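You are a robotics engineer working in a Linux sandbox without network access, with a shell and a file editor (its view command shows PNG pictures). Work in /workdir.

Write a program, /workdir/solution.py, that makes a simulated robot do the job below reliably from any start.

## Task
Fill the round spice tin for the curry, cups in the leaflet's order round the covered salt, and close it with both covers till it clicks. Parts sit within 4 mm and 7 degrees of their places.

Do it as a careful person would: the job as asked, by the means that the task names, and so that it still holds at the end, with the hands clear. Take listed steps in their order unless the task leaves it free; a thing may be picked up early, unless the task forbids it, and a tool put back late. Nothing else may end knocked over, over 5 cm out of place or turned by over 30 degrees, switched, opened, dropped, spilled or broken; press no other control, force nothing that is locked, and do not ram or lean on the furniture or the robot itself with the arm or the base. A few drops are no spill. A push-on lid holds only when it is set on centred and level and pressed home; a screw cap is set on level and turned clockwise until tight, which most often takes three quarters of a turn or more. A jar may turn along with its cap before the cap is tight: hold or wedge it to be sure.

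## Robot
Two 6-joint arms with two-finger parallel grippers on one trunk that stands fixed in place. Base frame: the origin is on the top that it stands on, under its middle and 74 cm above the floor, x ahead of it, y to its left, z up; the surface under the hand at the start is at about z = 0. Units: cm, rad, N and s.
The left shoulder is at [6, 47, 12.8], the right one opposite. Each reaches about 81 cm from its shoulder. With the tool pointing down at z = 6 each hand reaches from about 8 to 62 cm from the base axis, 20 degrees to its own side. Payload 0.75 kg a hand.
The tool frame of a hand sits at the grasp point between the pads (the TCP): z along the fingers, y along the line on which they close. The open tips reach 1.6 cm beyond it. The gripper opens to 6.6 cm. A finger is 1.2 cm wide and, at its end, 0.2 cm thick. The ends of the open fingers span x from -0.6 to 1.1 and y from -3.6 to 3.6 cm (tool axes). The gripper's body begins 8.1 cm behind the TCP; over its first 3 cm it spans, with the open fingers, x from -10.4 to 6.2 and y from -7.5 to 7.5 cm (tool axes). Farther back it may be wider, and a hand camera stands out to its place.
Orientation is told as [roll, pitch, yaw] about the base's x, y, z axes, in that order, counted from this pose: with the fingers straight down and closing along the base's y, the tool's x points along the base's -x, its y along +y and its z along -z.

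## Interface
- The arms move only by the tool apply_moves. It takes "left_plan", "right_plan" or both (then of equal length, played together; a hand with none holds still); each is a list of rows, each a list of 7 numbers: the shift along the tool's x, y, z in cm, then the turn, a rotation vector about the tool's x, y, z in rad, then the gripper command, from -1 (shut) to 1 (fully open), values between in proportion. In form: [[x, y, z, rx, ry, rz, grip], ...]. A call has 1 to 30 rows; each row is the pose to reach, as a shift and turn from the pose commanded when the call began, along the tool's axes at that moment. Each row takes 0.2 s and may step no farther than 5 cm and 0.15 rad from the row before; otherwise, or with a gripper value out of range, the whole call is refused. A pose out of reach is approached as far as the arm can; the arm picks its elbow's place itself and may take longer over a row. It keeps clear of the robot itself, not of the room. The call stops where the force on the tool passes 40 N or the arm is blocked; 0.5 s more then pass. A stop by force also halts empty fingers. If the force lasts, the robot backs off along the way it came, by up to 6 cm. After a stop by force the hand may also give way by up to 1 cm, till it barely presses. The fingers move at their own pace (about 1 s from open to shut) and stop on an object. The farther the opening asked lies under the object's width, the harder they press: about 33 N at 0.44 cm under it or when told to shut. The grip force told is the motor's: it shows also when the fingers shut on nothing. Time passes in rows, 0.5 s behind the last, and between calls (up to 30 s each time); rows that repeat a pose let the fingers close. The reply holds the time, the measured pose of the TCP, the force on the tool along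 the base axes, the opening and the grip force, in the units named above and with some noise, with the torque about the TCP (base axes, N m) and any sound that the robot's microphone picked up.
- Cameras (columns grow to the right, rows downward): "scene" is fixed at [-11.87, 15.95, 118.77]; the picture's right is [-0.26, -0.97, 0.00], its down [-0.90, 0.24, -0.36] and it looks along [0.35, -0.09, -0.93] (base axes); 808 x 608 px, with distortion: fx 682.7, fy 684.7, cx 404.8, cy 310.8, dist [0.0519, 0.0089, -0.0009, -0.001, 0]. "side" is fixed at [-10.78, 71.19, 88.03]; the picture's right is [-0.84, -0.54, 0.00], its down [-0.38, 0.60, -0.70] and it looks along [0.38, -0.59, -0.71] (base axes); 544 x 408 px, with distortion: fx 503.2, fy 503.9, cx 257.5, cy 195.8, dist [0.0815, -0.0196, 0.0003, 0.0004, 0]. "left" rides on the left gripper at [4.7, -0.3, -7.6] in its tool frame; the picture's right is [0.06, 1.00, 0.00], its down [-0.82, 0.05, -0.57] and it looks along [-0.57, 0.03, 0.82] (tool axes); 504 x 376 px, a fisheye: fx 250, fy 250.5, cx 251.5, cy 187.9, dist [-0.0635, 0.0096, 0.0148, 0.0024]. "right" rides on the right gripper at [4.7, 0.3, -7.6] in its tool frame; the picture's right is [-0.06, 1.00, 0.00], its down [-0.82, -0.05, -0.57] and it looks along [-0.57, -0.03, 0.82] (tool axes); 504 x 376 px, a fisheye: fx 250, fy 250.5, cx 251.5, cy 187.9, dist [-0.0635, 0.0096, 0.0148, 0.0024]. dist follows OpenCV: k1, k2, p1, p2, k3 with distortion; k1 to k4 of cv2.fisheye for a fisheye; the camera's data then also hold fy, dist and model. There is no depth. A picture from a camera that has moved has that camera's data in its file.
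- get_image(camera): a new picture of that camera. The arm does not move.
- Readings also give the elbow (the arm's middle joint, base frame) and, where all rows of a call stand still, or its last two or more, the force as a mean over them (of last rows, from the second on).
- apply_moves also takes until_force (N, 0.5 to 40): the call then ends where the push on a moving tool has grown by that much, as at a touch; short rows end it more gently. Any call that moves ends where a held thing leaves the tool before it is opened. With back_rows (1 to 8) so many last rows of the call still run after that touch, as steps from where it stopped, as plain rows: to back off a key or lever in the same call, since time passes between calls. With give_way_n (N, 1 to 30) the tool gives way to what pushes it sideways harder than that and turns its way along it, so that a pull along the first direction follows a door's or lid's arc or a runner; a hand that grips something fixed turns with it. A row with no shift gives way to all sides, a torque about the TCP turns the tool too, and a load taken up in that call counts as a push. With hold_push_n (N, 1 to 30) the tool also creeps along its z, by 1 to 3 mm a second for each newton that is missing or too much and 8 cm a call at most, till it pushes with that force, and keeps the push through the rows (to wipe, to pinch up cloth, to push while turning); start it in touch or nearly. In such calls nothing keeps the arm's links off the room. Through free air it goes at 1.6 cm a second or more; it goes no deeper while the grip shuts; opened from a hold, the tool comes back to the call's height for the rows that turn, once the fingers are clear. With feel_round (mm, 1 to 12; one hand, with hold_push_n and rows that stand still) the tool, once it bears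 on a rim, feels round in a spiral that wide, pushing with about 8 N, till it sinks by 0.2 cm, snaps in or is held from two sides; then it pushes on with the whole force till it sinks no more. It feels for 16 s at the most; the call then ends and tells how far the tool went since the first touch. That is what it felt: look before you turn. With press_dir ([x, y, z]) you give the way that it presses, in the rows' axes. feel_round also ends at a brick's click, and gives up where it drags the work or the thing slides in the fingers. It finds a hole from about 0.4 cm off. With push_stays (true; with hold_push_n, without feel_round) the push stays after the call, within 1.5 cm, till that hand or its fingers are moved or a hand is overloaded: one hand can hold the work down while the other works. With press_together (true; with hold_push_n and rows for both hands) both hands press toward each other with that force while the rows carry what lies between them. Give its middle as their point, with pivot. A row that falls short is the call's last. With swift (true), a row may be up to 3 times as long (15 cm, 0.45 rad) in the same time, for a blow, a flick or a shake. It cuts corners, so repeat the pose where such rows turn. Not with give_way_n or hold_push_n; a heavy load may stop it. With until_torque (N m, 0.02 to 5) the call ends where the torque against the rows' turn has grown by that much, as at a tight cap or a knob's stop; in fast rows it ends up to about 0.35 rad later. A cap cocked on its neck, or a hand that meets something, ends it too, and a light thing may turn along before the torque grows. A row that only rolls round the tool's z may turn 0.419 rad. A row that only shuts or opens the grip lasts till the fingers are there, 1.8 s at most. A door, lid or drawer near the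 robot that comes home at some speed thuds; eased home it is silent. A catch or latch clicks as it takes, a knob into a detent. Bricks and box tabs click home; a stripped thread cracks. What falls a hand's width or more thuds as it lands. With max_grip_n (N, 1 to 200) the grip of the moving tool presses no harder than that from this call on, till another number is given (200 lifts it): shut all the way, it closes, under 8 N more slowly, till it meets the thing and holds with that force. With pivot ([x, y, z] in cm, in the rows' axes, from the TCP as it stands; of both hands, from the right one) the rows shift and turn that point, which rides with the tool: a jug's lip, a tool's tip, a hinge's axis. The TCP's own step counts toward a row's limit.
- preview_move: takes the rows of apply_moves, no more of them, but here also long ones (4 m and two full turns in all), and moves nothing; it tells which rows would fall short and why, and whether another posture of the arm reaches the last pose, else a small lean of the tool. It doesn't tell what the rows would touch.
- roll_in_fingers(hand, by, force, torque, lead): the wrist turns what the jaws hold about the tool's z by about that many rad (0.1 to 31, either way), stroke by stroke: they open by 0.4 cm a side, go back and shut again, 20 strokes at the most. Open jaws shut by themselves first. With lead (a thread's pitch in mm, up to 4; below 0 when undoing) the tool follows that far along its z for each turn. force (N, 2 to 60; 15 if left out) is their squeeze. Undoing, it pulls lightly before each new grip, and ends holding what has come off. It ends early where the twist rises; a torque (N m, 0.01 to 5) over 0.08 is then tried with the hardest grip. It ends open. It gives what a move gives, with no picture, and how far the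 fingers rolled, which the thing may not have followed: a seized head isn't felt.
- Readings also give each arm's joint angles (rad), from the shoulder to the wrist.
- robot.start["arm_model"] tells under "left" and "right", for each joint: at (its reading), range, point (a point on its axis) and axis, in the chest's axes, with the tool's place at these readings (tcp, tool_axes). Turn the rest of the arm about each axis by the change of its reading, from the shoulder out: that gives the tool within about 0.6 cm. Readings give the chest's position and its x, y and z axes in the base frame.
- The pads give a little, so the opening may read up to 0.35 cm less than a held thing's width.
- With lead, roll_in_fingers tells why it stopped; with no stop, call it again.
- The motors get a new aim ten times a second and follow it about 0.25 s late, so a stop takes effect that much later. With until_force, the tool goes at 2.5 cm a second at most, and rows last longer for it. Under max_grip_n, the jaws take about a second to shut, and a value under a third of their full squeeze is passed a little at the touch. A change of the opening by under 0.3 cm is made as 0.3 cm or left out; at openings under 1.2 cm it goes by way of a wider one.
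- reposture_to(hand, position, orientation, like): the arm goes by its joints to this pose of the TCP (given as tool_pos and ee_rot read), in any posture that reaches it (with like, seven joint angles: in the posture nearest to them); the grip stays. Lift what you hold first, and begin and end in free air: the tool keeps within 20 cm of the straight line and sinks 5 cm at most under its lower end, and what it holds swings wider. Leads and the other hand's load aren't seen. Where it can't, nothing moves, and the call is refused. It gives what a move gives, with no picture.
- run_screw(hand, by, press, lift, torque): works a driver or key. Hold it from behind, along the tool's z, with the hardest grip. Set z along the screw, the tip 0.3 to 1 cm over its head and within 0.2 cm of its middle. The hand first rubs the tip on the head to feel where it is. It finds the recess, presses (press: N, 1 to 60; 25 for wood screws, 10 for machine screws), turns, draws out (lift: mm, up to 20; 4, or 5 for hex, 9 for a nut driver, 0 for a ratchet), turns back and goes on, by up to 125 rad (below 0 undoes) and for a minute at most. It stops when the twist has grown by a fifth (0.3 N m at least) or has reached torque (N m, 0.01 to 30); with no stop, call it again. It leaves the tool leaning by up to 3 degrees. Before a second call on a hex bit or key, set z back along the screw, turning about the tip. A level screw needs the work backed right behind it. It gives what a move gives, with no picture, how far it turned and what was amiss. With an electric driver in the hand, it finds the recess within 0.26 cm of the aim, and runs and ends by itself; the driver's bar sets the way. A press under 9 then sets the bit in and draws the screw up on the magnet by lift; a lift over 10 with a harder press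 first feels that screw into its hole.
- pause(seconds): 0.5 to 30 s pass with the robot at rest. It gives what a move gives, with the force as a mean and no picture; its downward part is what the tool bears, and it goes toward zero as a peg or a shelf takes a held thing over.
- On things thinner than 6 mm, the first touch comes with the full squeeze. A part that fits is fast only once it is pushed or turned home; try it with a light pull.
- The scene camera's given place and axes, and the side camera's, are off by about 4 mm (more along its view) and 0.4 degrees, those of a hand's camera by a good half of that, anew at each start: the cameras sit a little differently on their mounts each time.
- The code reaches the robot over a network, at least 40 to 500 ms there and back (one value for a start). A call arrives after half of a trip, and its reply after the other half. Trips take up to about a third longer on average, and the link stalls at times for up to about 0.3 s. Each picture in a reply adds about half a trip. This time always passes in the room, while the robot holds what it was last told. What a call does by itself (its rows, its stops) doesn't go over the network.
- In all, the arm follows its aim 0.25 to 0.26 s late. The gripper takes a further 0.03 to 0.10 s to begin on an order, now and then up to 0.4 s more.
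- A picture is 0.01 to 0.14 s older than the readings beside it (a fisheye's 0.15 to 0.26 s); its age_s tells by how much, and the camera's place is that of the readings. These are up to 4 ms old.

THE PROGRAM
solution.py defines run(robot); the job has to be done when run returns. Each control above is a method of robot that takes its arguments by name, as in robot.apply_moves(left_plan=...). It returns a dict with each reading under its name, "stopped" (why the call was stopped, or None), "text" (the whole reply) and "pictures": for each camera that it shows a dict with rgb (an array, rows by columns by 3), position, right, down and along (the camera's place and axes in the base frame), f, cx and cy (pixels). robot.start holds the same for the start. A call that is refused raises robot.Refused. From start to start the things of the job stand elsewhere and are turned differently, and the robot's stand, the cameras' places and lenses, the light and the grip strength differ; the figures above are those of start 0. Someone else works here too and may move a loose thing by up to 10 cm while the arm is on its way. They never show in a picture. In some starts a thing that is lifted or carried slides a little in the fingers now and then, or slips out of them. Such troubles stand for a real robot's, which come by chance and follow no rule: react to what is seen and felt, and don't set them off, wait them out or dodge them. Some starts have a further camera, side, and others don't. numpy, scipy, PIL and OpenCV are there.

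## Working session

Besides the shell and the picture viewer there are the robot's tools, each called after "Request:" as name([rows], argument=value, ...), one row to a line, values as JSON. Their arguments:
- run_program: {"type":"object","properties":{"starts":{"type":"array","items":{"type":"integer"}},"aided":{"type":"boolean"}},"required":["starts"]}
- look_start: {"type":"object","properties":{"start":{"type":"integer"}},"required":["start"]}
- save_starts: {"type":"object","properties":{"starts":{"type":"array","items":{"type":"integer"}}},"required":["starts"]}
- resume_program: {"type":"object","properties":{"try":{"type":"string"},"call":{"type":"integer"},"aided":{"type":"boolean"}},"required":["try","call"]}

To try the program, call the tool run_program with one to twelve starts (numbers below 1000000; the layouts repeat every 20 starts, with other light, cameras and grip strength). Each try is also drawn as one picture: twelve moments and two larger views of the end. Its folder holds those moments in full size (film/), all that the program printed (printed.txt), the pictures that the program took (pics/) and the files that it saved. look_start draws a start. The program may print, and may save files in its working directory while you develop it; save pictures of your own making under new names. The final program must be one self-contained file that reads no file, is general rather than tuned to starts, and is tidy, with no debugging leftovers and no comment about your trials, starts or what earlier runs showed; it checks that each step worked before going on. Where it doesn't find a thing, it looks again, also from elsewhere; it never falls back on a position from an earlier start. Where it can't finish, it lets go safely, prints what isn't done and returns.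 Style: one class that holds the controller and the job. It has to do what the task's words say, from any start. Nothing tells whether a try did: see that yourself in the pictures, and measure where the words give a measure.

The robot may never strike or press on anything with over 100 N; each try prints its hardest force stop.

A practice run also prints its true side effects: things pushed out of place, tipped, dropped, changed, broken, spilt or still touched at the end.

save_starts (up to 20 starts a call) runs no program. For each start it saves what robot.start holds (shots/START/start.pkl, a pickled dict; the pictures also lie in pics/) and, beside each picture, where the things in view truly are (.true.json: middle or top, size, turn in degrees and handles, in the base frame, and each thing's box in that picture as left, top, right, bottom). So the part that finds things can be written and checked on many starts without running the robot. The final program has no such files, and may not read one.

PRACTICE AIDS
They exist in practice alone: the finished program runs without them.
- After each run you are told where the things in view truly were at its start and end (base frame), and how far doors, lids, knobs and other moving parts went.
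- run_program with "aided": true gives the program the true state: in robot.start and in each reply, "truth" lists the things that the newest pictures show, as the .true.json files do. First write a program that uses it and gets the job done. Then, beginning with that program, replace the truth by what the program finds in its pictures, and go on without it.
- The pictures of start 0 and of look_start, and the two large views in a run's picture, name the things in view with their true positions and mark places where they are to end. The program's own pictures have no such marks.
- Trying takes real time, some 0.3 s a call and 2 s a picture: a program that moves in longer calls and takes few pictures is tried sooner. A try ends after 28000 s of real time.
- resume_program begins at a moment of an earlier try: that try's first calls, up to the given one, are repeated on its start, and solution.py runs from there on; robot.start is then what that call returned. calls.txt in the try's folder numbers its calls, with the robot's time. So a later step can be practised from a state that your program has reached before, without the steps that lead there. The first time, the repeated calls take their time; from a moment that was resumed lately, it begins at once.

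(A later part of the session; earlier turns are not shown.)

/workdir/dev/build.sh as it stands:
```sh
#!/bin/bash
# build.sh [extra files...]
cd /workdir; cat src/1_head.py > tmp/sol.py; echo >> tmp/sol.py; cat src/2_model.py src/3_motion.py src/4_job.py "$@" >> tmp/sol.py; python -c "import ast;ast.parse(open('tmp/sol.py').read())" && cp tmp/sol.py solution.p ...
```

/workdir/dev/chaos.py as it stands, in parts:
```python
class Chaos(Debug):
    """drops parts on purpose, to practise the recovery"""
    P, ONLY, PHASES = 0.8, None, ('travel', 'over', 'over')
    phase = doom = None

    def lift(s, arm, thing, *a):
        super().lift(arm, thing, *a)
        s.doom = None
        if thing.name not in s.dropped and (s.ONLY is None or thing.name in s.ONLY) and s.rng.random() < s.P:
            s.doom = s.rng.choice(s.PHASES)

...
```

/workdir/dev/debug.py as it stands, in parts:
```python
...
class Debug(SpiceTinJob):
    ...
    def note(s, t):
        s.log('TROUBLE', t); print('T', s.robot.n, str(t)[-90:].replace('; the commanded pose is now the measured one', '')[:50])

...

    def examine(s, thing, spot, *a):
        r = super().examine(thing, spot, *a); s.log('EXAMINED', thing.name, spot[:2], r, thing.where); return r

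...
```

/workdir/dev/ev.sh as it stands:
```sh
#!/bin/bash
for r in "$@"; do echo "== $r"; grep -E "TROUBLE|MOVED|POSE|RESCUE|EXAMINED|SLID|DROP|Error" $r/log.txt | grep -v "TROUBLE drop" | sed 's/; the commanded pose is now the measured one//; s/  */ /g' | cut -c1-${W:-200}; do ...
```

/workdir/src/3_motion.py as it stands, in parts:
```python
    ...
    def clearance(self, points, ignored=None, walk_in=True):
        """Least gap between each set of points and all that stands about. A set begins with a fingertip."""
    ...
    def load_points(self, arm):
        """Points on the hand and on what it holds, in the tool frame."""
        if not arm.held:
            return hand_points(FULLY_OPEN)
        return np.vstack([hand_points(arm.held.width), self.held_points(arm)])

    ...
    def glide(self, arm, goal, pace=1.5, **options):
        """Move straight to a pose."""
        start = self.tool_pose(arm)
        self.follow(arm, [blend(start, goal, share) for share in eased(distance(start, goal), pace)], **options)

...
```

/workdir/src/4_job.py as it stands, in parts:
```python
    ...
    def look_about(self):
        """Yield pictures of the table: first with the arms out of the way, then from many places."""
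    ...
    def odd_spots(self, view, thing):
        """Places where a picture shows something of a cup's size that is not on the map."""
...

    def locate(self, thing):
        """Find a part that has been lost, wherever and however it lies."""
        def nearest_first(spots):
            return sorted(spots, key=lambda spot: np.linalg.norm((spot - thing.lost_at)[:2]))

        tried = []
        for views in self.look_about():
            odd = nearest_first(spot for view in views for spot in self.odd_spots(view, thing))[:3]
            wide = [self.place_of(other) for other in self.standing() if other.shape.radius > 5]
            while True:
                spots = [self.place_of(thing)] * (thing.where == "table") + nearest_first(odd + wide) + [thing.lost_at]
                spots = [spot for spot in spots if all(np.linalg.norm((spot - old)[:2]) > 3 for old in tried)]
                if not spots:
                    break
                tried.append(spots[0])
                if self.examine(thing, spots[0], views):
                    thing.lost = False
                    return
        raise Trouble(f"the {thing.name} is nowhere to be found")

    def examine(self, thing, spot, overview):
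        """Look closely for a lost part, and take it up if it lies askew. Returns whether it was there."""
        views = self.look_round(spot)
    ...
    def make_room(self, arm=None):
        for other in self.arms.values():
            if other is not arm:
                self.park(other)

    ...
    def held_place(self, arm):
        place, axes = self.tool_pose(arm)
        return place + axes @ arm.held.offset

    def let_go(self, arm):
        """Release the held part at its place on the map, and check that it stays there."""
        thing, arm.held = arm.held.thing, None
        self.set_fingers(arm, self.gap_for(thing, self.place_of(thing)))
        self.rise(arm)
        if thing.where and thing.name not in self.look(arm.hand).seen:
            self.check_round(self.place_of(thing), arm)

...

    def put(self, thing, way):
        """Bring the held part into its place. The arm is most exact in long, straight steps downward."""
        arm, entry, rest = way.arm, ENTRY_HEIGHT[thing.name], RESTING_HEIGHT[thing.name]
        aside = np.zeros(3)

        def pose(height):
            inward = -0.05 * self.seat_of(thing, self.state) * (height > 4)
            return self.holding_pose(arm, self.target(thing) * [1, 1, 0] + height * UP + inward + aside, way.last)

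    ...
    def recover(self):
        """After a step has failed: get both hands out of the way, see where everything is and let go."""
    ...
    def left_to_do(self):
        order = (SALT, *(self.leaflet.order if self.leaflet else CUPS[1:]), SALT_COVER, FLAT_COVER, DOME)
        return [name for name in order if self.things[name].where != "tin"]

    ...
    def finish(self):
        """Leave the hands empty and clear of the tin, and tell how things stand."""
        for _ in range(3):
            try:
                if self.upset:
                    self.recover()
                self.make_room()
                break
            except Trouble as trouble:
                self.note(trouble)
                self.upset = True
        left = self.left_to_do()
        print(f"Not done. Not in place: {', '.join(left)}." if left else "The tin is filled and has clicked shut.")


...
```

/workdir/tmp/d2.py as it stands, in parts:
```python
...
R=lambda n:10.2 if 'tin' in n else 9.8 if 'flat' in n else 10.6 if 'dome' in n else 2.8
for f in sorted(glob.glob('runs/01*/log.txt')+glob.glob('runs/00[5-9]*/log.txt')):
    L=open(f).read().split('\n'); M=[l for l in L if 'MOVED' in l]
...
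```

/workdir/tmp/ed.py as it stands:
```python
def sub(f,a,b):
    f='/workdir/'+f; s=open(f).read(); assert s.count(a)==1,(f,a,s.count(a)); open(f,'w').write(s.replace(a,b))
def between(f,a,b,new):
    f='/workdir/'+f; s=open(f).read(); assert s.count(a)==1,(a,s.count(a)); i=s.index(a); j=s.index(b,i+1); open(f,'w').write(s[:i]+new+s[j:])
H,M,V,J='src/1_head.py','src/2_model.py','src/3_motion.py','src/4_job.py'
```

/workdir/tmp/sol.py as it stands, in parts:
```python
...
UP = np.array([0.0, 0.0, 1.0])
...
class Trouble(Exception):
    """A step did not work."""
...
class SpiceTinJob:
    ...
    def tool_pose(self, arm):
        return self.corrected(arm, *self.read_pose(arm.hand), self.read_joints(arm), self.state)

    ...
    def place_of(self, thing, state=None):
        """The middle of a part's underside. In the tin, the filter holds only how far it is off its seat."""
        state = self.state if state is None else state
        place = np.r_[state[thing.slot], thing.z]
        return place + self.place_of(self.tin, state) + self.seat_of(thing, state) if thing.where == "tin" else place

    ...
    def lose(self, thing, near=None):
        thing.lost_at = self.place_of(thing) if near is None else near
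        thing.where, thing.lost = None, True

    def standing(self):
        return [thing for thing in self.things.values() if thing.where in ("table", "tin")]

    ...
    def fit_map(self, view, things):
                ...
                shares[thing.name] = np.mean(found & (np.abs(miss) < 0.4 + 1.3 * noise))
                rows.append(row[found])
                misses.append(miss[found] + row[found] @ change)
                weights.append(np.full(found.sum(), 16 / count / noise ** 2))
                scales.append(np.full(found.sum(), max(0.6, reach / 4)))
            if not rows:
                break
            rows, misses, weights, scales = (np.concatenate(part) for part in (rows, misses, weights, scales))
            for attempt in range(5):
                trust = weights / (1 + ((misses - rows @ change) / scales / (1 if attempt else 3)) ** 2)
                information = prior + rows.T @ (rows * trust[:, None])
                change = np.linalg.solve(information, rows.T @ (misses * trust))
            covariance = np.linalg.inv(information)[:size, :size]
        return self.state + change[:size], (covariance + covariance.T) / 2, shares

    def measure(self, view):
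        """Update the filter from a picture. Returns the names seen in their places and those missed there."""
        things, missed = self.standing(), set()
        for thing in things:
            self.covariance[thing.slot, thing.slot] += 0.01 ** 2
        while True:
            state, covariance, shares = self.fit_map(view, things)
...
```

```bash
cd /workdir && grep -H "MOVED" runs/01[0-5]*/log.txt | sed 's/runs\///; s/\/log.txt//; s/  */ /g' | cut -c1-170
```

```text
011_start0: 76 130.0 MOVED chilli powder [53.6, 11.6, 1.7] [58.0, 9.1, 1.7] 0 -23.0 -21.0
011_start5: 281 428.7 MOVED domed cover [36.4, -34.5, 2.1] [36.8, -26.5, 2.1] 0 74.0 74.0
013_start12: 115 183.4 MOVED mustard seed [13.8, 0.2, 1.7] [8.8, 8.4, 1.7] 0 -136.0 -135.0
014_start14: 13 26.0 MOVED tin [36.4, -6.9, 3.3] [30.3, -13.7, 3.3] 0 -177.0 -177.0
015_start8: 126 208.5 MOVED turmeric [13.6, 7.6, 1.7] [17.8, 12.9, 1.7] 0 -177.0 -177.0
```

```bash
cd /workdir && python - <<'EOF'
exec(open('tmp/ed.py').read())
between(J,"    def locate(self, thing):","    def examine(",'''    def locate(self, thing):
        """Find a part that has been lost, wherever and however it lies."""
        def gap(spot, other=thing.lost_at):
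            return np.linalg.norm((spot - other)[:2])

        tried = []
        for views in self.look_about():
            odd = [spot for view in views for spot in self.odd_spots(view, thing)]
            odd += [self.place_of(other) for other in self.standing() if other.shape.radius > 5]
            likely = sorted((spot for spot in odd if gap(spot) < 20), key=gap) + [thing.lost_at]
            for _ in range(4):
                spots = [self.place_of(thing)] * (thing.where == "table") + likely + sorted(odd, key=gap)
                spots = [spot for spot in spots if all(gap(spot, old) > 3 for old in tried)]
                if not spots:
                    break
                tried.append(spots[0])
                if self.examine(thing, spots[0], views):
                    thing.lost = False
                    return
        raise Trouble(f"the {thing.name} is nowhere to be found")

''')
sub(J,'''    def put(self, thing, way):''','''    def abandon(self, arm):
        """Let the held part down on whatever lies below it."""
        (place, axes), depths = self.tool_pose(arm), np.arange(0, 30, 0.2)
        gaps = self.clearance(place + self.load_points(arm) @ axes.T - depths[:, None, None] * UP)
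        self.glide(arm, (place - depths[np.argmax(gaps < 0.1)] * UP, axes), pace=0.5, free=False)
        self.lose(arm.held.thing, self.held_place(arm))
        self.let_go(arm)

    def put(self, thing, way):''')
between(J,'''        for _ in range(3):
            try:
                if self.upset:''','''        left = self.left_to_do()''','''        for attempt in range(5):
            try:
                for arm in self.arms.values():
                    if arm.held and attempt > 1:
                        self.abandon(arm)
                if self.upset:
                    self.recover()
                self.make_room()
                break
            except Trouble as trouble:
                self.note(trouble)
                self.upset = True
''')
EOF
sed -i "s/P, ONLY, PHASES = 0.8/P, ONLY, PHASES = 0.45/" dev/chaos.py; dev/build.sh dev/debug.py dev/chaos.py
```

```text
(no output)
```

Request:
run_program(starts=[1,3,4,6,9,12], aided=true)

```text
start 1: the program ran to its end; ended at 1133 s after 538 calls; force stops 0; side effects: none; picture: runs/018_start1/film.png
truly, at the start (base frame, cm): round spice tin middle [46.6, 11.7, 3.3], turned -110.0 degrees; salt cup middle [23.8, 18.0, 1.7], turned 158.0 degrees; turmeric cup middle [17.4, 27.2, 1.7], turned 102.0 degrees; mustard seed cup middle [20.7, -14.1, 1.7], turned -122.0 degrees; chilli powder cup middle [34.9, 36.7, 1.7], turned -65.0 degrees; curry leaf cup middle [8.0, 32.3, 1.7], turned -76.0 degrees; split gram cup middle [51.5, -8.4, 1.7], turned 86.0 degrees; cumin cup middle [33.5, 54.1, 1.7], turned 157.0 degrees; flat inner cover middle [52.0, 42.5, 0.9], turned -99.0 degrees; salt cover middle [26.4, 5.3, 1.0], turned -140.0 degrees; domed cover middle [44.5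, -26.8, 2.1], turned -102.0 degrees
truly, at the end (base frame, cm): round spice tin middle [47.0, 11.7, 3.3], turned -111.0 degrees; salt cup middle [47.0, 11.7, 2.1], turned 172.0 degrees; turmeric cup middle [41.1, 13.9, 2.1], turned 134.0 degrees; mustard seed cup middle [42.0, 7.7, 2.1], turned 21.0 degrees; chilli powder cup middle [48.0, 5.4, 2.1], turned -146.0 degrees; curry leaf cup middle [52.9, 9.5, 2.1], turned 131.0 degrees; split gram cup middle [52.0, 15.7, 2.1], turned -126.0 degrees; cumin cup middle [46.0, 18.0, 2.1], turned 56.0 degrees; flat inner cover middle [46.9, 11.8, 6.3], turned -134.0 degrees; salt cover middle [47.0, 11.7, 4.3], turned -118.0 degrees; domed cover middle [47.0, 11.7, 7.7], turned -27.0 degrees
The tin is filled and has clicked shut.
calls 538 time 1133.3 cpu 104

start 3: the program ran to its end; ended at 1135 s after 636 calls; force stops 0; side effects: none; picture: runs/018_start3/film.png
truly, at the start (base frame, cm): round spice tin middle [43.0, 6.1, 3.3], turned 7.0 degrees; salt cup middle [24.8, -14.5, 1.7], turned -96.0 degrees; turmeric cup middle [21.0, 0.5, 1.7], turned -8.0 degrees; mustard seed cup middle [36.4, -15.5, 1.7], turned 143.0 degrees; chilli powder cup middle [3.2, 13.8, 1.7], turned -79.0 degrees; curry leaf cup middle [24.8, 10.5, 1.7], turned 115.0 degrees; split gram cup middle [45.8, -22.2, 1.7], turned -126.0 degrees; cumin cup middle [14.8, 11.3, 1.7], turned 89.0 degrees; flat inner cover middle [42.4, 33.5, 0.9], turned 123.0 degrees; salt cover middle [15.6, -35.3, 1.0], turned 135.0 degrees; domed cover middle [48.6, -45.6, 2.1], turned -117.0 degrees; leaflet middle [68.3, -1.6, 13.3], turned -89.0 degrees
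truly, at the end (base frame, cm): round spice tin middle [43.1, 6.1, 3.3], turned 7.0 degrees; flat inner cover middle [43.2, 6.2, 6.2], turned 96.0 degrees; domed cover middle [43.1, 6.1, 7.7], turned -90.0 degrees
The tin is filled and has clicked shut.
calls 636 time 1134.6 cpu 147

start 4: the program ran to its end; ended at 1341 s after 822 calls; force stops 0; side effects: none; picture: runs/018_start4/film.png
truly, at the start (base frame, cm): round spice tin middle [40.0, 0.0, 3.3], turned -90.0 degrees; salt cup middle [44.9, -17.2, 1.7], turned 98.0 degrees; turmeric cup middle [52.0, 16.2, 1.7], turned -92.0 degrees; mustard seed cup middle [56.2, 4.8, 1.7], turned -96.0 degrees; chilli powder cup middle [16.8, 2.4, 1.7], turned -171.0 degrees; curry leaf cup middle [28.1, 18.7, 1.7], turned 104.0 degrees; split gram cup middle [17.0, -7.3, 1.7], turned -36.0 degrees; cumin cup middle [24.7, 39.6, 1.7], turned 145.0 degrees; flat inner cover middle [60.2, 36.2, 0.9], turned 122.0 degrees; salt cover middle [32.3, -27.7, 1.0], turned 72.0 degrees; domed cover middle [55.0, -38.4, 2.1], turned -26.0 degrees; leaflet middle [72.4, 0.0, 13.3], turned -90.0 degrees
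truly, at the end (base frame, cm): round spice tin middle [40.0, 0.2, 3.3], turned -90.0 degrees; salt cup middle [40.1, 0.3, 2.1], turned -95.0 degrees; turmeric cup middle [33.6, 0.2, 2.1], turned 112.0 degrees; mustard seed cup middle [36.8, -5.3, 2.1], turned 158.0 degrees; chilli powder cup middle [43.2, -5.3, 2.1], turned -130.0 degrees; curry leaf cup middle [46.4, 0.3, 2.1], turned -68.0 degrees; split gram cup middle [43.1, 5.8, 2.1], turned -148.0 degrees; cumin cup middle [36.8, 5.8, 2.1], turned 99.0 degrees; flat inner cover middle [60.2, 36.2, 0.9], turned 122.0 degrees; salt cover middle [41.5, -25.1, 1.0], turned 77.0 degrees; domed cover middle [55.0, -38.4, 2.1], turned -26.0 degrees
Not done. Not in place: salt cover, flat cover, domed cover.
calls 822 time 1340.8 cpu 152

start 6: the program ran to its end; ended at 1189 s after 645 calls; force stops 0; side effects: none; picture: runs/018_start6/film.png
truly, at the start (base frame, cm): round spice tin middle [35.0, -10.0, 3.3], turned -90.0 degrees; salt cup middle [16.8, -9.2, 1.7], turned 113.0 degrees; turmeric cup middle [30.4, 6.5, 1.7], turned -135.0 degrees; mustard seed cup middle [17.3, -20.9, 1.7], turned 106.0 degrees; chilli powder cup middle [13.3, 10.7, 1.7], turned -9.0 degrees; curry leaf cup middle [19.7, -0.4, 1.7], turned -166.0 degrees; split gram cup middle [39.6, -29.0, 1.7], turned 133.0 degrees; cumin cup middle [13.1, 21.4, 1.7], turned 26.0 degrees; flat inner cover middle [37.6, 32.3, 0.9], turned -41.0 degrees; salt cover middle [25.0, -42.0, 1.0], turned 105.0 degrees; domed cover middle [55.7, -51.3, 2.1], turned 118.0 degrees; leaflet middle [65.6, -11.2, 13.3], turned -90.0 degrees
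truly, at the end (base frame, cm): round spice tin middle [34.9, -9.9, 3.3], turned -89.0 degrees; salt cup middle [34.9, -9.8, 2.1], turned -17.0 degrees; turmeric cup middle [28.5, -10.0, 2.1], turned 153.0 degrees; mustard seed cup middle [31.7, -15.3, 2.1], turned 91.0 degrees; chilli powder cup middle [38.1, -15.3, 2.1], turned -88.0 degrees; curry leaf cup middle [41.3, -9.7, 2.1], turned 169.0 degrees; split gram cup middle [38.0, -4.2, 2.1], turned -134.0 degrees; cumin cup middle [31.6, -4.4, 2.1], turned -135.0 degrees; flat inner cover middle [37.6, 32.3, 0.9], turned -41.0 degrees; salt cover middle [44.9, -26.3, 1.0], turned -67.0 degrees; domed cover middle [55.7, -51.3, 2.1], turned 118.0 degrees
Not done. Not in place: salt cover, flat cover, domed cover.
calls 645 time 1188.8 cpu 207

start 9: the program ran to its end; ended at 819 s after 452 calls; force stops 0; side effects: none; picture: runs/018_start9/film.png
truly, at the start (base frame, cm): round spice tin middle [18.6, -10.7, 3.3], turned -86.0 degrees; salt cup middle [15.9, -31.3, 1.7], turned -103.0 degrees; turmeric cup middle [11.9, 12.5, 1.7], turned -24.0 degrees; mustard seed cup middle [33.6, -50.5, 1.7], turned -166.0 degrees; chilli powder cup middle [32.6, 24.0, 1.7], turned -174.0 degrees; curry leaf cup middle [23.1, 18.1, 1.7], turned -165.0 degrees; split gram cup middle [54.3, -10.7, 1.7], turned -55.0 degrees; cumin cup middle [51.0, 2.5, 1.7], turned 38.0 degrees; flat inner cover middle [58.4, 32.5, 0.9], turned -63.0 degrees; salt cover middle [34.8, -23.8, 1.0], turned -25.0 degrees; domed cover middle [51.5, -47.3, 2.1], turned 104.0 degrees; leaflet middle [71.8, -10.6, 13.3], turned -87.0 degrees
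truly, at the end (base frame, cm): round spice tin middle [18.6, -10.7, 3.3], turned -86.0 degrees; salt cup middle [18.5, -10.7, 2.1], turned -89.0 degrees; turmeric cup middle [12.2, -11.2, 2.1], turned 52.0 degrees; mustard seed cup middle [15.8, -16.5, 2.1], turned -106.0 degrees; chilli powder cup middle [22.2, -16.0, 2.1], turned 121.0 degrees; curry leaf cup middle [25.0, -10.2, 2.1], turned -126.0 degrees; split gram cup middle [21.3, -4.9, 2.1], turned -27.0 degrees; cumin cup middle [15.1, -5.4, 2.1], turned 90.0 degrees; flat inner cover middle [18.7, -10.6, 6.5], turned -85.0 degrees; salt cover middle [18.5, -10.7, 4.3], turned -1.0 degrees; domed cover middle [18.6, -10.7, 7.7], turned 176.0 degrees
The tin is filled and has clicked shut.
calls 452 time 819.0 cpu 66

start 12: the program ran to its end; ended at 769 s after 478 calls; force stops 0; side effects: none; picture: runs/018_start12/film.png
truly, at the start (base frame, cm): round spice tin middle [42.8, 14.3, 3.3], turned -50.0 degrees; salt cup middle [27.6, -8.9, 1.7], turned 84.0 degrees; turmeric cup middle [20.5, 13.1, 1.7], turned -19.0 degrees; mustard seed cup middle [56.0, -4.9, 1.7], turned -176.0 degrees; chilli powder cup middle [9.8, 17.5, 1.7], turned -69.0 degrees; curry leaf cup middle [19.4, 0.3, 1.7], turned -91.0 degrees; split gram cup middle [15.1, -11.0, 1.7], turned -161.0 degrees; cumin cup middle [28.5, 55.7, 1.7], turned -70.0 degrees; flat inner cover middle [52.6, 49.4, 0.9], turned -161.0 degrees; salt cover middle [12.1, -21.6, 1.0], turned 39.0 degrees; domed cover middle [47.3, -24.8, 2.1], turned -96.0 degrees; leaflet middle [74.0, 8.9, 13.3], turned -90.0 degrees
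truly, at the end (base frame, cm): round spice tin middle [43.1, 14.0, 3.3], turned -49.0 degrees; flat inner cover middle [43.2, 14.0, 6.2], turned 155.0 degrees; domed cover middle [43.1, 14.0, 7.7], turned -30.0 degrees
The tin is filled and has clicked shut.
calls 478 time 769.1 cpu 66
```

```bash
cd /workdir && W=170 dev/ev.sh runs/018_start* | sed 's/views.*//'
```

```text
== runs/018_start1
 47 94.7 DROP curry leaf over [47.31 9.58 7.81]
 58 117.7 POSE curry leaf at [46.55 11.73] score 0.48 mid [41.69 10.77 3.91] up [-1. 0.07 -0.02] tilt 91 true [41.8, 10.9, 4.1] 90 
 64 137.2 POSE curry leaf at [41.69 10.77] score 0.48 mid [41.81 10.82 3.74] up [-0.99 0.1 -0.03] tilt 92 true [41.8, 10.9, 4.1] 90 
 64 137.2 RESCUE curry leaf left cost 5.2 slant -92 open 6.55 lean 0.0
 81 183.1 EXAMINED curry leaf [46.55 11.73] True None
 90 202.9 POSE curry leaf at [14.4 6.2] score 0.57 mid [13.91 6.67 2.7 ] up [ 0.15 -0.99 0.01] tilt 89 true [14.0, 6.7, 2.8] 90 
 96 222.5 POSE curry leaf at [13.91 6.67] score 0.54 mid [13.92 6.63 2.72] up [ 0.16 -0.99 0.03] tilt 88 true [14.0, 6.7, 2.8] 90 
 96 222.5 RESCUE curry leaf right cost -0.7 slant -33 open 6.55 lean None
 111 273.8 EXAMINED curry leaf [14.4 6.2] True table
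 122 301.0 TROUBLE stopped in row 9 (left hand): the held thing left the tool
 133 324.6 EXAMINED curry leaf [14.04 -4.45] True table
 199 452.4 DROP mustard seed over [41.12 6.03 8.52]
 210 475.4 EXAMINED mustard seed [36.03 -1.42] True table
 260 572.7 DROP turmeric over [40.75 13.53 7.73]
 271 594.0 POSE turmeric at [46.59 11.72] score 0.31 mid [47.56 5.61 5.51] up [-0.73 0.68 0.01] tilt 90 true [32.7, 16.2, 2.8] 90 
 277 613.9 POSE turmeric at [47.56 5.61] score 0.60 mid [32.51 16.2 2.8 ] up [-0.98 0.22 0.01] tilt 89 true [32.7, 16.2, 2.8] 90 
 277 613.9 RESCUE turmeric left cost -0.6 slant -34 open 6.55 lean None
 287 648.6 TROUBLE stopped in row 9 (left hand): the held thing left the tool
 299 674.3 EXAMINED turmeric [15.94 6.38] True table
 314 701.5 look left 8 inn [-0.02 -0.01 -0.01] HELD 1.00 SLID off [-0.4 -0.03 3.85] at [41.08 13.64 4.78] tilt [ 0.5 -0.6] true [41.3, 13.7] [4.6, 8.1] 1
 321 712.6 look left 6 inn [-0.12 0.02 0.01] HELD 1.00 SLID off [-0.47 -0.01 3.93] at [40.79 13.71 0.39] tilt [-0.3 0.3] true [41.0, 13.8] [0.4, 3.8] 0
 373 814.8 DROP split gram over [16.54 0.4 9.03]
 384 837.4 EXAMINED split gram [22.57 -5.65] True table
== runs/018_start12
 51 78.9 DROP curry leaf travel [40.41 6.11 8.74]
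 62 97.7 EXAMINED curry leaf [34.62 3.55] True table
 137 217.4 DROP mustard seed over [14.15 -0.1 9.22]
 148 236.6 EXAMINED mustard seed [18.94 2.31] True table
 186 293.3 DROP turmeric over [37.57 15.86 8.59]
 197 310.6 POSE turmeric at [43.24 13.96] score 0.64 mid [28.95 14.22 2.62] up [-0.95 -0.3 0.02] tilt 89 true [28.8, 14.3, 2.8] 90 
 203 328.5 POSE turmeric at [28.95 14.22] score 0.65 mid [28.98 14.13 2.73] up [-0.96 -0.28 0.01] tilt 89 true [28.8, 14.3, 2.8] 90 
 203 328.5 RESCUE turmeric left cost -0.4 slant -34 open 6.55 lean None
 217 367.1 EXAMINED turmeric [43.24 13.96] True table
 304 499.9 DROP salt cover over [41.43 8.99 8.94]
 316 519.9 EXAMINED salt cover [38.08 0.95] True table
 323 530.1 TROUBLE the salt cover is not where it was
 334 550.5 EXAMINED salt cover [38.08 0.95] True table
 429 686.2 DROP domed cover over [22.66 -0.02 9.69]
 440 704.9 EXAMINED domed cover [28.09 -3.71] True table
== runs/018_start3
 40 60.8 MOVED curry leaf [24.8, 10.5, 1.7] [20.3, 7.0, 1.7] 0 115.0 113.0
 40 60.8 TROUBLE the curry leaf is not where it was
 51 79.5 EXAMINED curry leaf [20.22 7.29] True table
 63 99.3 DROP curry leaf travel [41.52 3.2 8.51]
 74 117.4 POSE curry leaf at [42.93 6.41] score 0.75 mid [33.58 3.43 8.19] up [-0.03 0.01 1. ] tilt 2 true [33.6, 3.1, 8.3] 0 
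 80 134.6 POSE curry leaf at [33.58 3.43] score 0.79 mid [33.55 3.4 8.14] up [-0. 0.01 1. ] tilt 1 true [33.6, 3.1, 8.3] 0 
 80 134.6 RESCUE curry leaf left cost -1.0 slant -1 open 6.55 lean None
 94 171.3 EXAMINED curry leaf [42.93 6.41] True table
 137 236.1 DROP chilli powder over [41.22 -0.2 8.63]
 148 254.7 POSE chilli powder at [43.04 6.35] score 0.28 mid [56.97 6.05 7.31] up [0.92 0.02 0.4 ] tilt 66 true [26.2, -1.9, 2.8] 90 
 148 254.7 EXAMINED chilli powder [43.04 6.35] False None
 155 277.4 POSE chilli powder at [26.2 -1.4] score 0.59 mid [26.15 -1.6 2.83] up [-0.44 0.9 -0. ] tilt 90 true [26.2, -1.9, 2.8] 90 
 161 294.6 POSE chilli powder at [26.15 -1.6 ] score 0.60 mid [26.17 -1.61 2.77] up [-0.43 0.9 -0. ] tilt 90 true [26.2, -1.9, 2.8] 90 
 161 294.6 RESCUE chilli powder right cost 1.2 slant 80 open 6.55 lean None
 178 334.6 EXAMINED chilli powder [26.2 -1.4] True table
 244 449.3 DROP mustard seed over [38.59 2.6 9.24]
 255 467.9 POSE mustard seed at [43.11 6.22] score 0.61 mid [32.71 -1.42 2.8 ] up [-0.77 -0.63 -0.02] tilt 91 true [32.7, -1.5, 2.8] 90 
 262 490.2 POSE mustard seed at [32.71 -1.42] score 0.70 mid [32.64 -1.38 2.71] up [-0.76 -0.65 0.01] tilt 89 true [32.7, -1.5, 2.8] 90 
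 262 490.2 RESCUE mustard seed right cost -0.6 slant -34 open 6.55 lean None
 276 528.2 EXAMINED mustard seed [43.11 6.22] True table
 349 638.0 DROP cumin travel [41.63 11.91 8.54]
 360 655.8 POSE cumin at [43.09 6.23] score 0.77 mid [33.96 9.91 8.12] up [0.01 0.01 1. ] tilt 1 true [34.0, 9.7, 8.3] 0 
 366 673.0 POSE cumin at [33.96 9.91] score 0.80 mid [33.96 9.89 8.12] up [0.01 0.01 1. ] tilt 1 true [34.0, 9.7, 8.3] 0 
 366 673.0 RESCUE cumin left cost -1.0 slant 0 open 6.55 lean None
 380 706.4 EXAMINED cumin [43.09 6.23] True table
 424 774.6 DROP split gram travel [30.48 -6.19 9.05]
 435 792.2 EXAMINED split gram [ 37.91 -12.38] True table
 563 1004.3 DROP domed cover over [42.69 5.49 10.88]
 574 1022.2 POSE domed cover at [43.05 6.36] score 0.60 mid [46.3 -4.65 5.18] up [ 0.1 -0.39 0.92] tilt 24 true [46.4, -5.2, 6.2] 24 
 581 1041.2 POSE domed cover at [46.3 -4.65] score 0.66 mid [46.34 -4.62 5.13] up [ 0.11 -0.39 0.91] tilt 24 true [46.4, -5.2, 6.2] 24 
 581 1041.2 RESCUE domed cover right cost -0.7 slant 11 open 3.9 lean None
 597 1074.2 EXAMINED domed cover [43.05 6.36] True table
== runs/018_start4
 23 46.6 DROP salt over [40.43 -0.42 8.71]
 34 65.8 POSE salt at [39.96 0.29] score 0.62 mid [42.1 -1.71 2.77] up [-0.02 0.01 1. ] tilt 1 true [42.1, -2.1, 3.0] 180 
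 41 88.8 POSE salt at [42.1 -1.71] score 0.63 mid [42.04 -1.75 2.71] up [0.05 0.02 1. ] tilt 3 true [42.1, -2.1, 3.0] 180 
 41 88.8 RESCUE salt right cost -0.8 slant 18 open 6.55 lean None
 57 127.1 EXAMINED salt [39.96 0.29] True table
 92 180.6 TROUBLE stopped in row 6 (left hand): the held thing left the tool
 104 199.3 EXAMINED curry leaf [28.34 18.82] True table
 113 214.1 TROUBLE stopped in row 8 (left hand): the held thing left the tool
 125 232.5 EXAMINED curry leaf [28.38 18.9 ] True table
 134 247.7 TROUBLE stopped in row 12 (left hand): the held thing left the tool
 145 264.7 EXAMINED curry leaf [28.4 20.53] True table
 157 288.9 DROP curry leaf over [46.07 0.67 8.3 ]
 168 309.3 POSE curry leaf at [40.03 0.37] score 0.70 mid [43.29 5.94 1.92] up [0.04 0.01 1. ] tilt 3 true [43.2, 5.6, 2.1] 0 
 174 326.6 POSE curry leaf at [43.29 5.94] score 0.75 mid [43.32 5.89 1.86] up [0.05 0. 1. ] tilt 3 true [43.2, 5.6, 2.1] 0 
 174 326.6 RESCUE curry leaf right cost -0.6 slant 32 open 6.55 lean None
 189 370.2 EXAMINED curry leaf [40.03 0.37] True table
 257 475.6 DROP mustard seed over [26.63 0.97 9.19]
 268 494.8 POSE mustard seed at [40.09 0.32] score 0.76 mid [34.58 0.82 3.45] up [-0.68 0. 0.74] tilt 42 true [34.5, 0.5, 3.4] 43 
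 274 512.5 POSE mustard seed at [34.58 0.82] score 0.77 mid [34.64 0.78 3.39] up [-0.7 0.01 0.72] tilt 44 true [34.5, 0.5, 3.4] 43 
 274 512.5 RESCUE mustard seed left cost -0.3 slant -34 open 6.55 lean None
 288 547.3 EXAMINED mustard seed [40.09 0.32] True table
 301 565.4 look left 2 inn [-0.01 -0. -0.03] HELD 1.00 SLID off [0.34 0.05 4.05] at [41.3 25.66 7.73] tilt [ 1.7 -0.9] true [41.2, 25.5] [7.6, 11.2] 2
 303 569.8 look left 2 inn [-0.01 0.02 -0.03] HELD 1.00 SLID off [0.36 0.05 4.01] at [21.67 2.55 8.78] tilt [-1.4 0.1] true [21.5, 2.4] [8.6, 12.1] 1
 417 751.6 DROP split gram over [42.19 4.62 8.54]
 428 770.6 POSE split gram at [40.08 0.4 ] score 0.67 mid [37.8 1.09 5.46] up [-0.03 0.07 1. ] tilt 5 true [37.7, 0.9, 5.5] 0 
 434 787.4 POSE split gram at [37.8 1.09] score 0.71 mid [37.83 1.07 5.41] up [-0.04 0.06 1. ] tilt 4 true [37.7, 0.9, 5.5] 0 
 434 787.4 RESCUE split gram left cost -0.9 slant 6 open 6.55 lean None
 450 824.7 EXAMINED split gram [40.08 0.4 ] True table
 492 887.8 DROP salt cover travel [38.85 -9.35 8.45]
 504 907.3 EXAMINED salt cover [ 37.68 -16.2 ] True table
 572 991.0 TROUBLE the salt cover does not go in
 654 1102.2 TROUBLE the salt cover does not go in
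 734 1208.7 TROUBLE the salt cover does not go in
 811 1313.6 TROUBLE the salt cover does not go in
== runs/018_start6
 22 41.3 DROP salt over [32.66 -9.25 8.6 ]
 33 60.1 EXAMINED salt [16.17 -6.9 ] True table
 74 120.3 DROP curry leaf travel [40.39 -9.34 8.69]
 85 138.9 POSE curry leaf at [34.94 -9.91] score 0.67 mid [39.08 -6.07 3.12] up [ 0.01 -0.06 1. ] tilt 4 true [39.1, -6.3, 3.0] 0 
 91 156.3 POSE curry leaf at [39.08 -6.07] score 0.71 mid [39.01 -6.26 2.9 ] up [0.06 0.02 1. ] tilt 4 true [39.1, -6.3, 3.0] 0 
 91 156.3 RESCUE curry leaf right cost -0.9 slant 3 open 6.55 lean None
 105 192.7 EXAMINED curry leaf [34.94 -9.91] True table
 148 259.1 DROP chilli powder over [ 36.37 -11.73 9.08]
 159 277.8 POSE chilli powder at [34.98 -9.93] score 0.76 mid [35.22 -7.96 5.43] up [0. 0.05 1. ] tilt 3 true [35.2, -7.9, 5.5] 0 
 165 295.5 POSE chilli powder at [35.22 -7.96] score 0.79 mid [35.22 -7.94 5.42] up [0.01 0.05 1. ] tilt 3 true [35.2, -7.9, 5.5] 0 
 165 295.5 RESCUE chilli powder right cost -0.9 slant -2 open 6.55 lean None
 180 331.8 EXAMINED chilli powder [34.98 -9.93] True table
 247 428.8 DROP turmeric over [28.9 -9.58 8.8 ]
 258 448.2 POSE turmeric at [34.95 -9.95] score 0.76 mid [29.34 -6.22 2.78] up [0.08 0.02 1. ] tilt 5 true [29.4, -6.4, 3.0] 0 
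 264 465.4 POSE turmeric at [29.34 -6.22] score 0.77 mid [29.39 -6.29 2.75] up [0.05 0.03 1. ] tilt 3 true [29.4, -6.4, 3.0] 0 
 264 465.4 RESCUE turmeric right cost -0.6 slant 4 open 6.55 lean None
 279 502.1 EXAMINED turmeric [34.95 -9.95] True table
 316 559.9 DROP cumin over [32.31 -4.4 9.74]
 327 578.6 POSE cumin at [34.98 -9.94] score 0.31 mid [ 38.07 -15.62 5.11] up [-0.95 0.26 0.18] tilt 80 true [27.3, 4.2, 2.8] 90 
 333 596.2 POSE cumin at [ 38.07 -15.62] score 0.35 mid [ 39.48 -28.7 4.72] up [-0.68 0.73 0.07] tilt 86 true [27.3, 4.2, 2.8] 90 
 333 596.2 EXAMINED cumin [34.98 -9.94] False None
 340 620.4 POSE cumin at [27.4 3.8] score 0.63 mid [27.23 4.27 2.78] up [-0.97 -0.24 0.02] tilt 89 true [27.3, 4.2, 2.8] 90 
 346 637.4 POSE cumin at [27.23 4.27] score 0.62 mid [27.25 4.25 2.77] up [-0.97 -0.25 0.02] tilt 89 true [27.3, 4.2, 2.8] 90 
 346 637.4 RESCUE cumin right cost -0.5 slant -34 open 6.55 lean None
 362 684.0 EXAMINED cumin [27.4 3.8] True table
 401 742.3 DROP split gram over [38.25 -5.37 8.68]
 412 761.0 POSE split gram at [34.82 -9.88] score 0.72 mid [ 41.09 -11.95 5.5 ] up [-0.06 -0.02 1. ] tilt 4 true [41.0, -11.9, 5.5] 0 
 418 778.1 POSE split gram at [ 41.09 -11.95] score 0.75 mid [ 41.01 -11.93 5.48] up [-0.03 -0.03 1. ] tilt 3 true [41.0, -11.9, 5.5] 0 
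 418 778.1 RESCUE split gram right cost -0.8 slant -1 open 6.55 lean None
 432 814.0 EXAMINED split gram [34.82 -9.88] True table
 527 936.4 TROUBLE the salt cover does not go in
 549 975.6 DROP salt cover over [ 36.18 -12.12 8.49]
 561 995.5 POSE salt cover at [34.86 -9.88] score 0.45 mid [34.68 -9.92 3.7 ] up [0.05 0.11 0.99] tilt 7 true [44.9, -26.3, 1.0] 180 
 567 1009.9 POSE salt cover at [34.68 -9.92] score 0.44 mid [34.74 -9.93 3.7 ] up [0.04 0.11 0.99] tilt 7 true [44.9, -26.3, 1.0] 180 
 567 1009.9 RESCUE salt cover right cost -0.3 slant 6 open 2.3 lean None
 572 1025.7 TROUBLE the salt cover is not between the fingers
 584 1046.8 POSE salt cover at [34.87 -9.87] score 0.45 mid [34.66 -9.74 3.7 ] up [0.06 0.07 1. ] tilt 5 true [44.9, -26.3, 1.0] 180 
 590 1061.2 POSE salt cover at [34.66 -9.74] score 0.43 mid [34.74 -9.89 3.7 ] up [0.08 0.11 0.99] tilt 8 true [44.9, -26.3, 1.0] 180 
 590 1061.2 RESCUE salt cover right cost -0.3 slant 3 open 2.3 lean None
 595 1076.8 TROUBLE the salt cover is not between the fingers
 607 1097.7 POSE salt cover at [34.87 -9.87] score 0.44 mid [34.65 -9.84 3.7 ] up [-0.02 0.08 1. ] tilt 5 true [44.9, -26.3, 1.0] 180 
 613 1112.5 POSE salt cover at [34.65 -9.84] score 0.43 mid [34.71 -9.86 3.7 ] up [0.06 0.1 0.99] tilt 7 true [44.9, -26.3, 1.0] 180 
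 613 1112.5 RESCUE salt cover right cost -0.3 slant 7 open 2.3 lean None
 618 1128.7 TROUBLE the salt cover is not between the fingers
 630 1149.7 POSE salt cover at [34.86 -9.87] score 0.45 mid [34.63 -9.71 3.7 ] up [0.05 0.07 1. ] tilt 5 true [44.9, -26.3, 1.0] 180 
 636 1164.4 POSE salt cover at [34.63 -9.71] score 0.44 mid [34.73 -9.82 3.7 ] up [0.06 0.11 0.99] tilt 7 true [44.9, -26.3, 1.0] 180 
 636 1164.4 RESCUE salt cover right cost -0.3 slant 7 open 2.3 lean None
 641 1180.3 TROUBLE the salt cover is not between the fingers
== runs/018_start9
 80 140.1 DROP chilli powder over [ 21.71 -15.45 7.57]
 91 162.4 POSE chilli powder at [ 18.1 -10.41] score 0.78 mid [24.37 -9.77 5.49] up [-0.75 0.11 0.65] tilt 49 true [24.7, -10.1, 5.6] 47 
 97 181.1 POSE chilli powder at [24.37 -9.77] score 0.79 mid [24.34 -9.82 5.53] up [-0.76 0.11 0.64] tilt 50 true [24.7, -10.1, 5.6] 47 
 97 181.1 RESCUE chilli powder left cost -0.8 slant 0 open 6.55 lean None
 112 227.2 EXAMINED chilli powder [ 18.1 -10.41] True table
 117 234.6 MOVED flat cover [58.4, 32.5, 0.9] [63.9, 26.2, 0.9] 0 -63.0 -64.0
 207 384.8 TROUBLE stopped in row 12 (right hand): the held thing left the tool
 218 406.2 EXAMINED cumin [49.12 3.61] True table
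 233 440.2 DROP cumin travel [19.13 -2.91 8.95]
 244 460.4 EXAMINED cumin [29.28 1.69] True table
 363 661.3 TROUBLE stopped in row 17 (left hand): the held thing left the tool
 374 680.8 EXAMINED flat cover [37.64 3.95] True table
 451 814.1 MOVED flat cover [18.6, -10.4, 6.5] [18.7, -10.6, 6.5] 3 -85.0 -85.0
```

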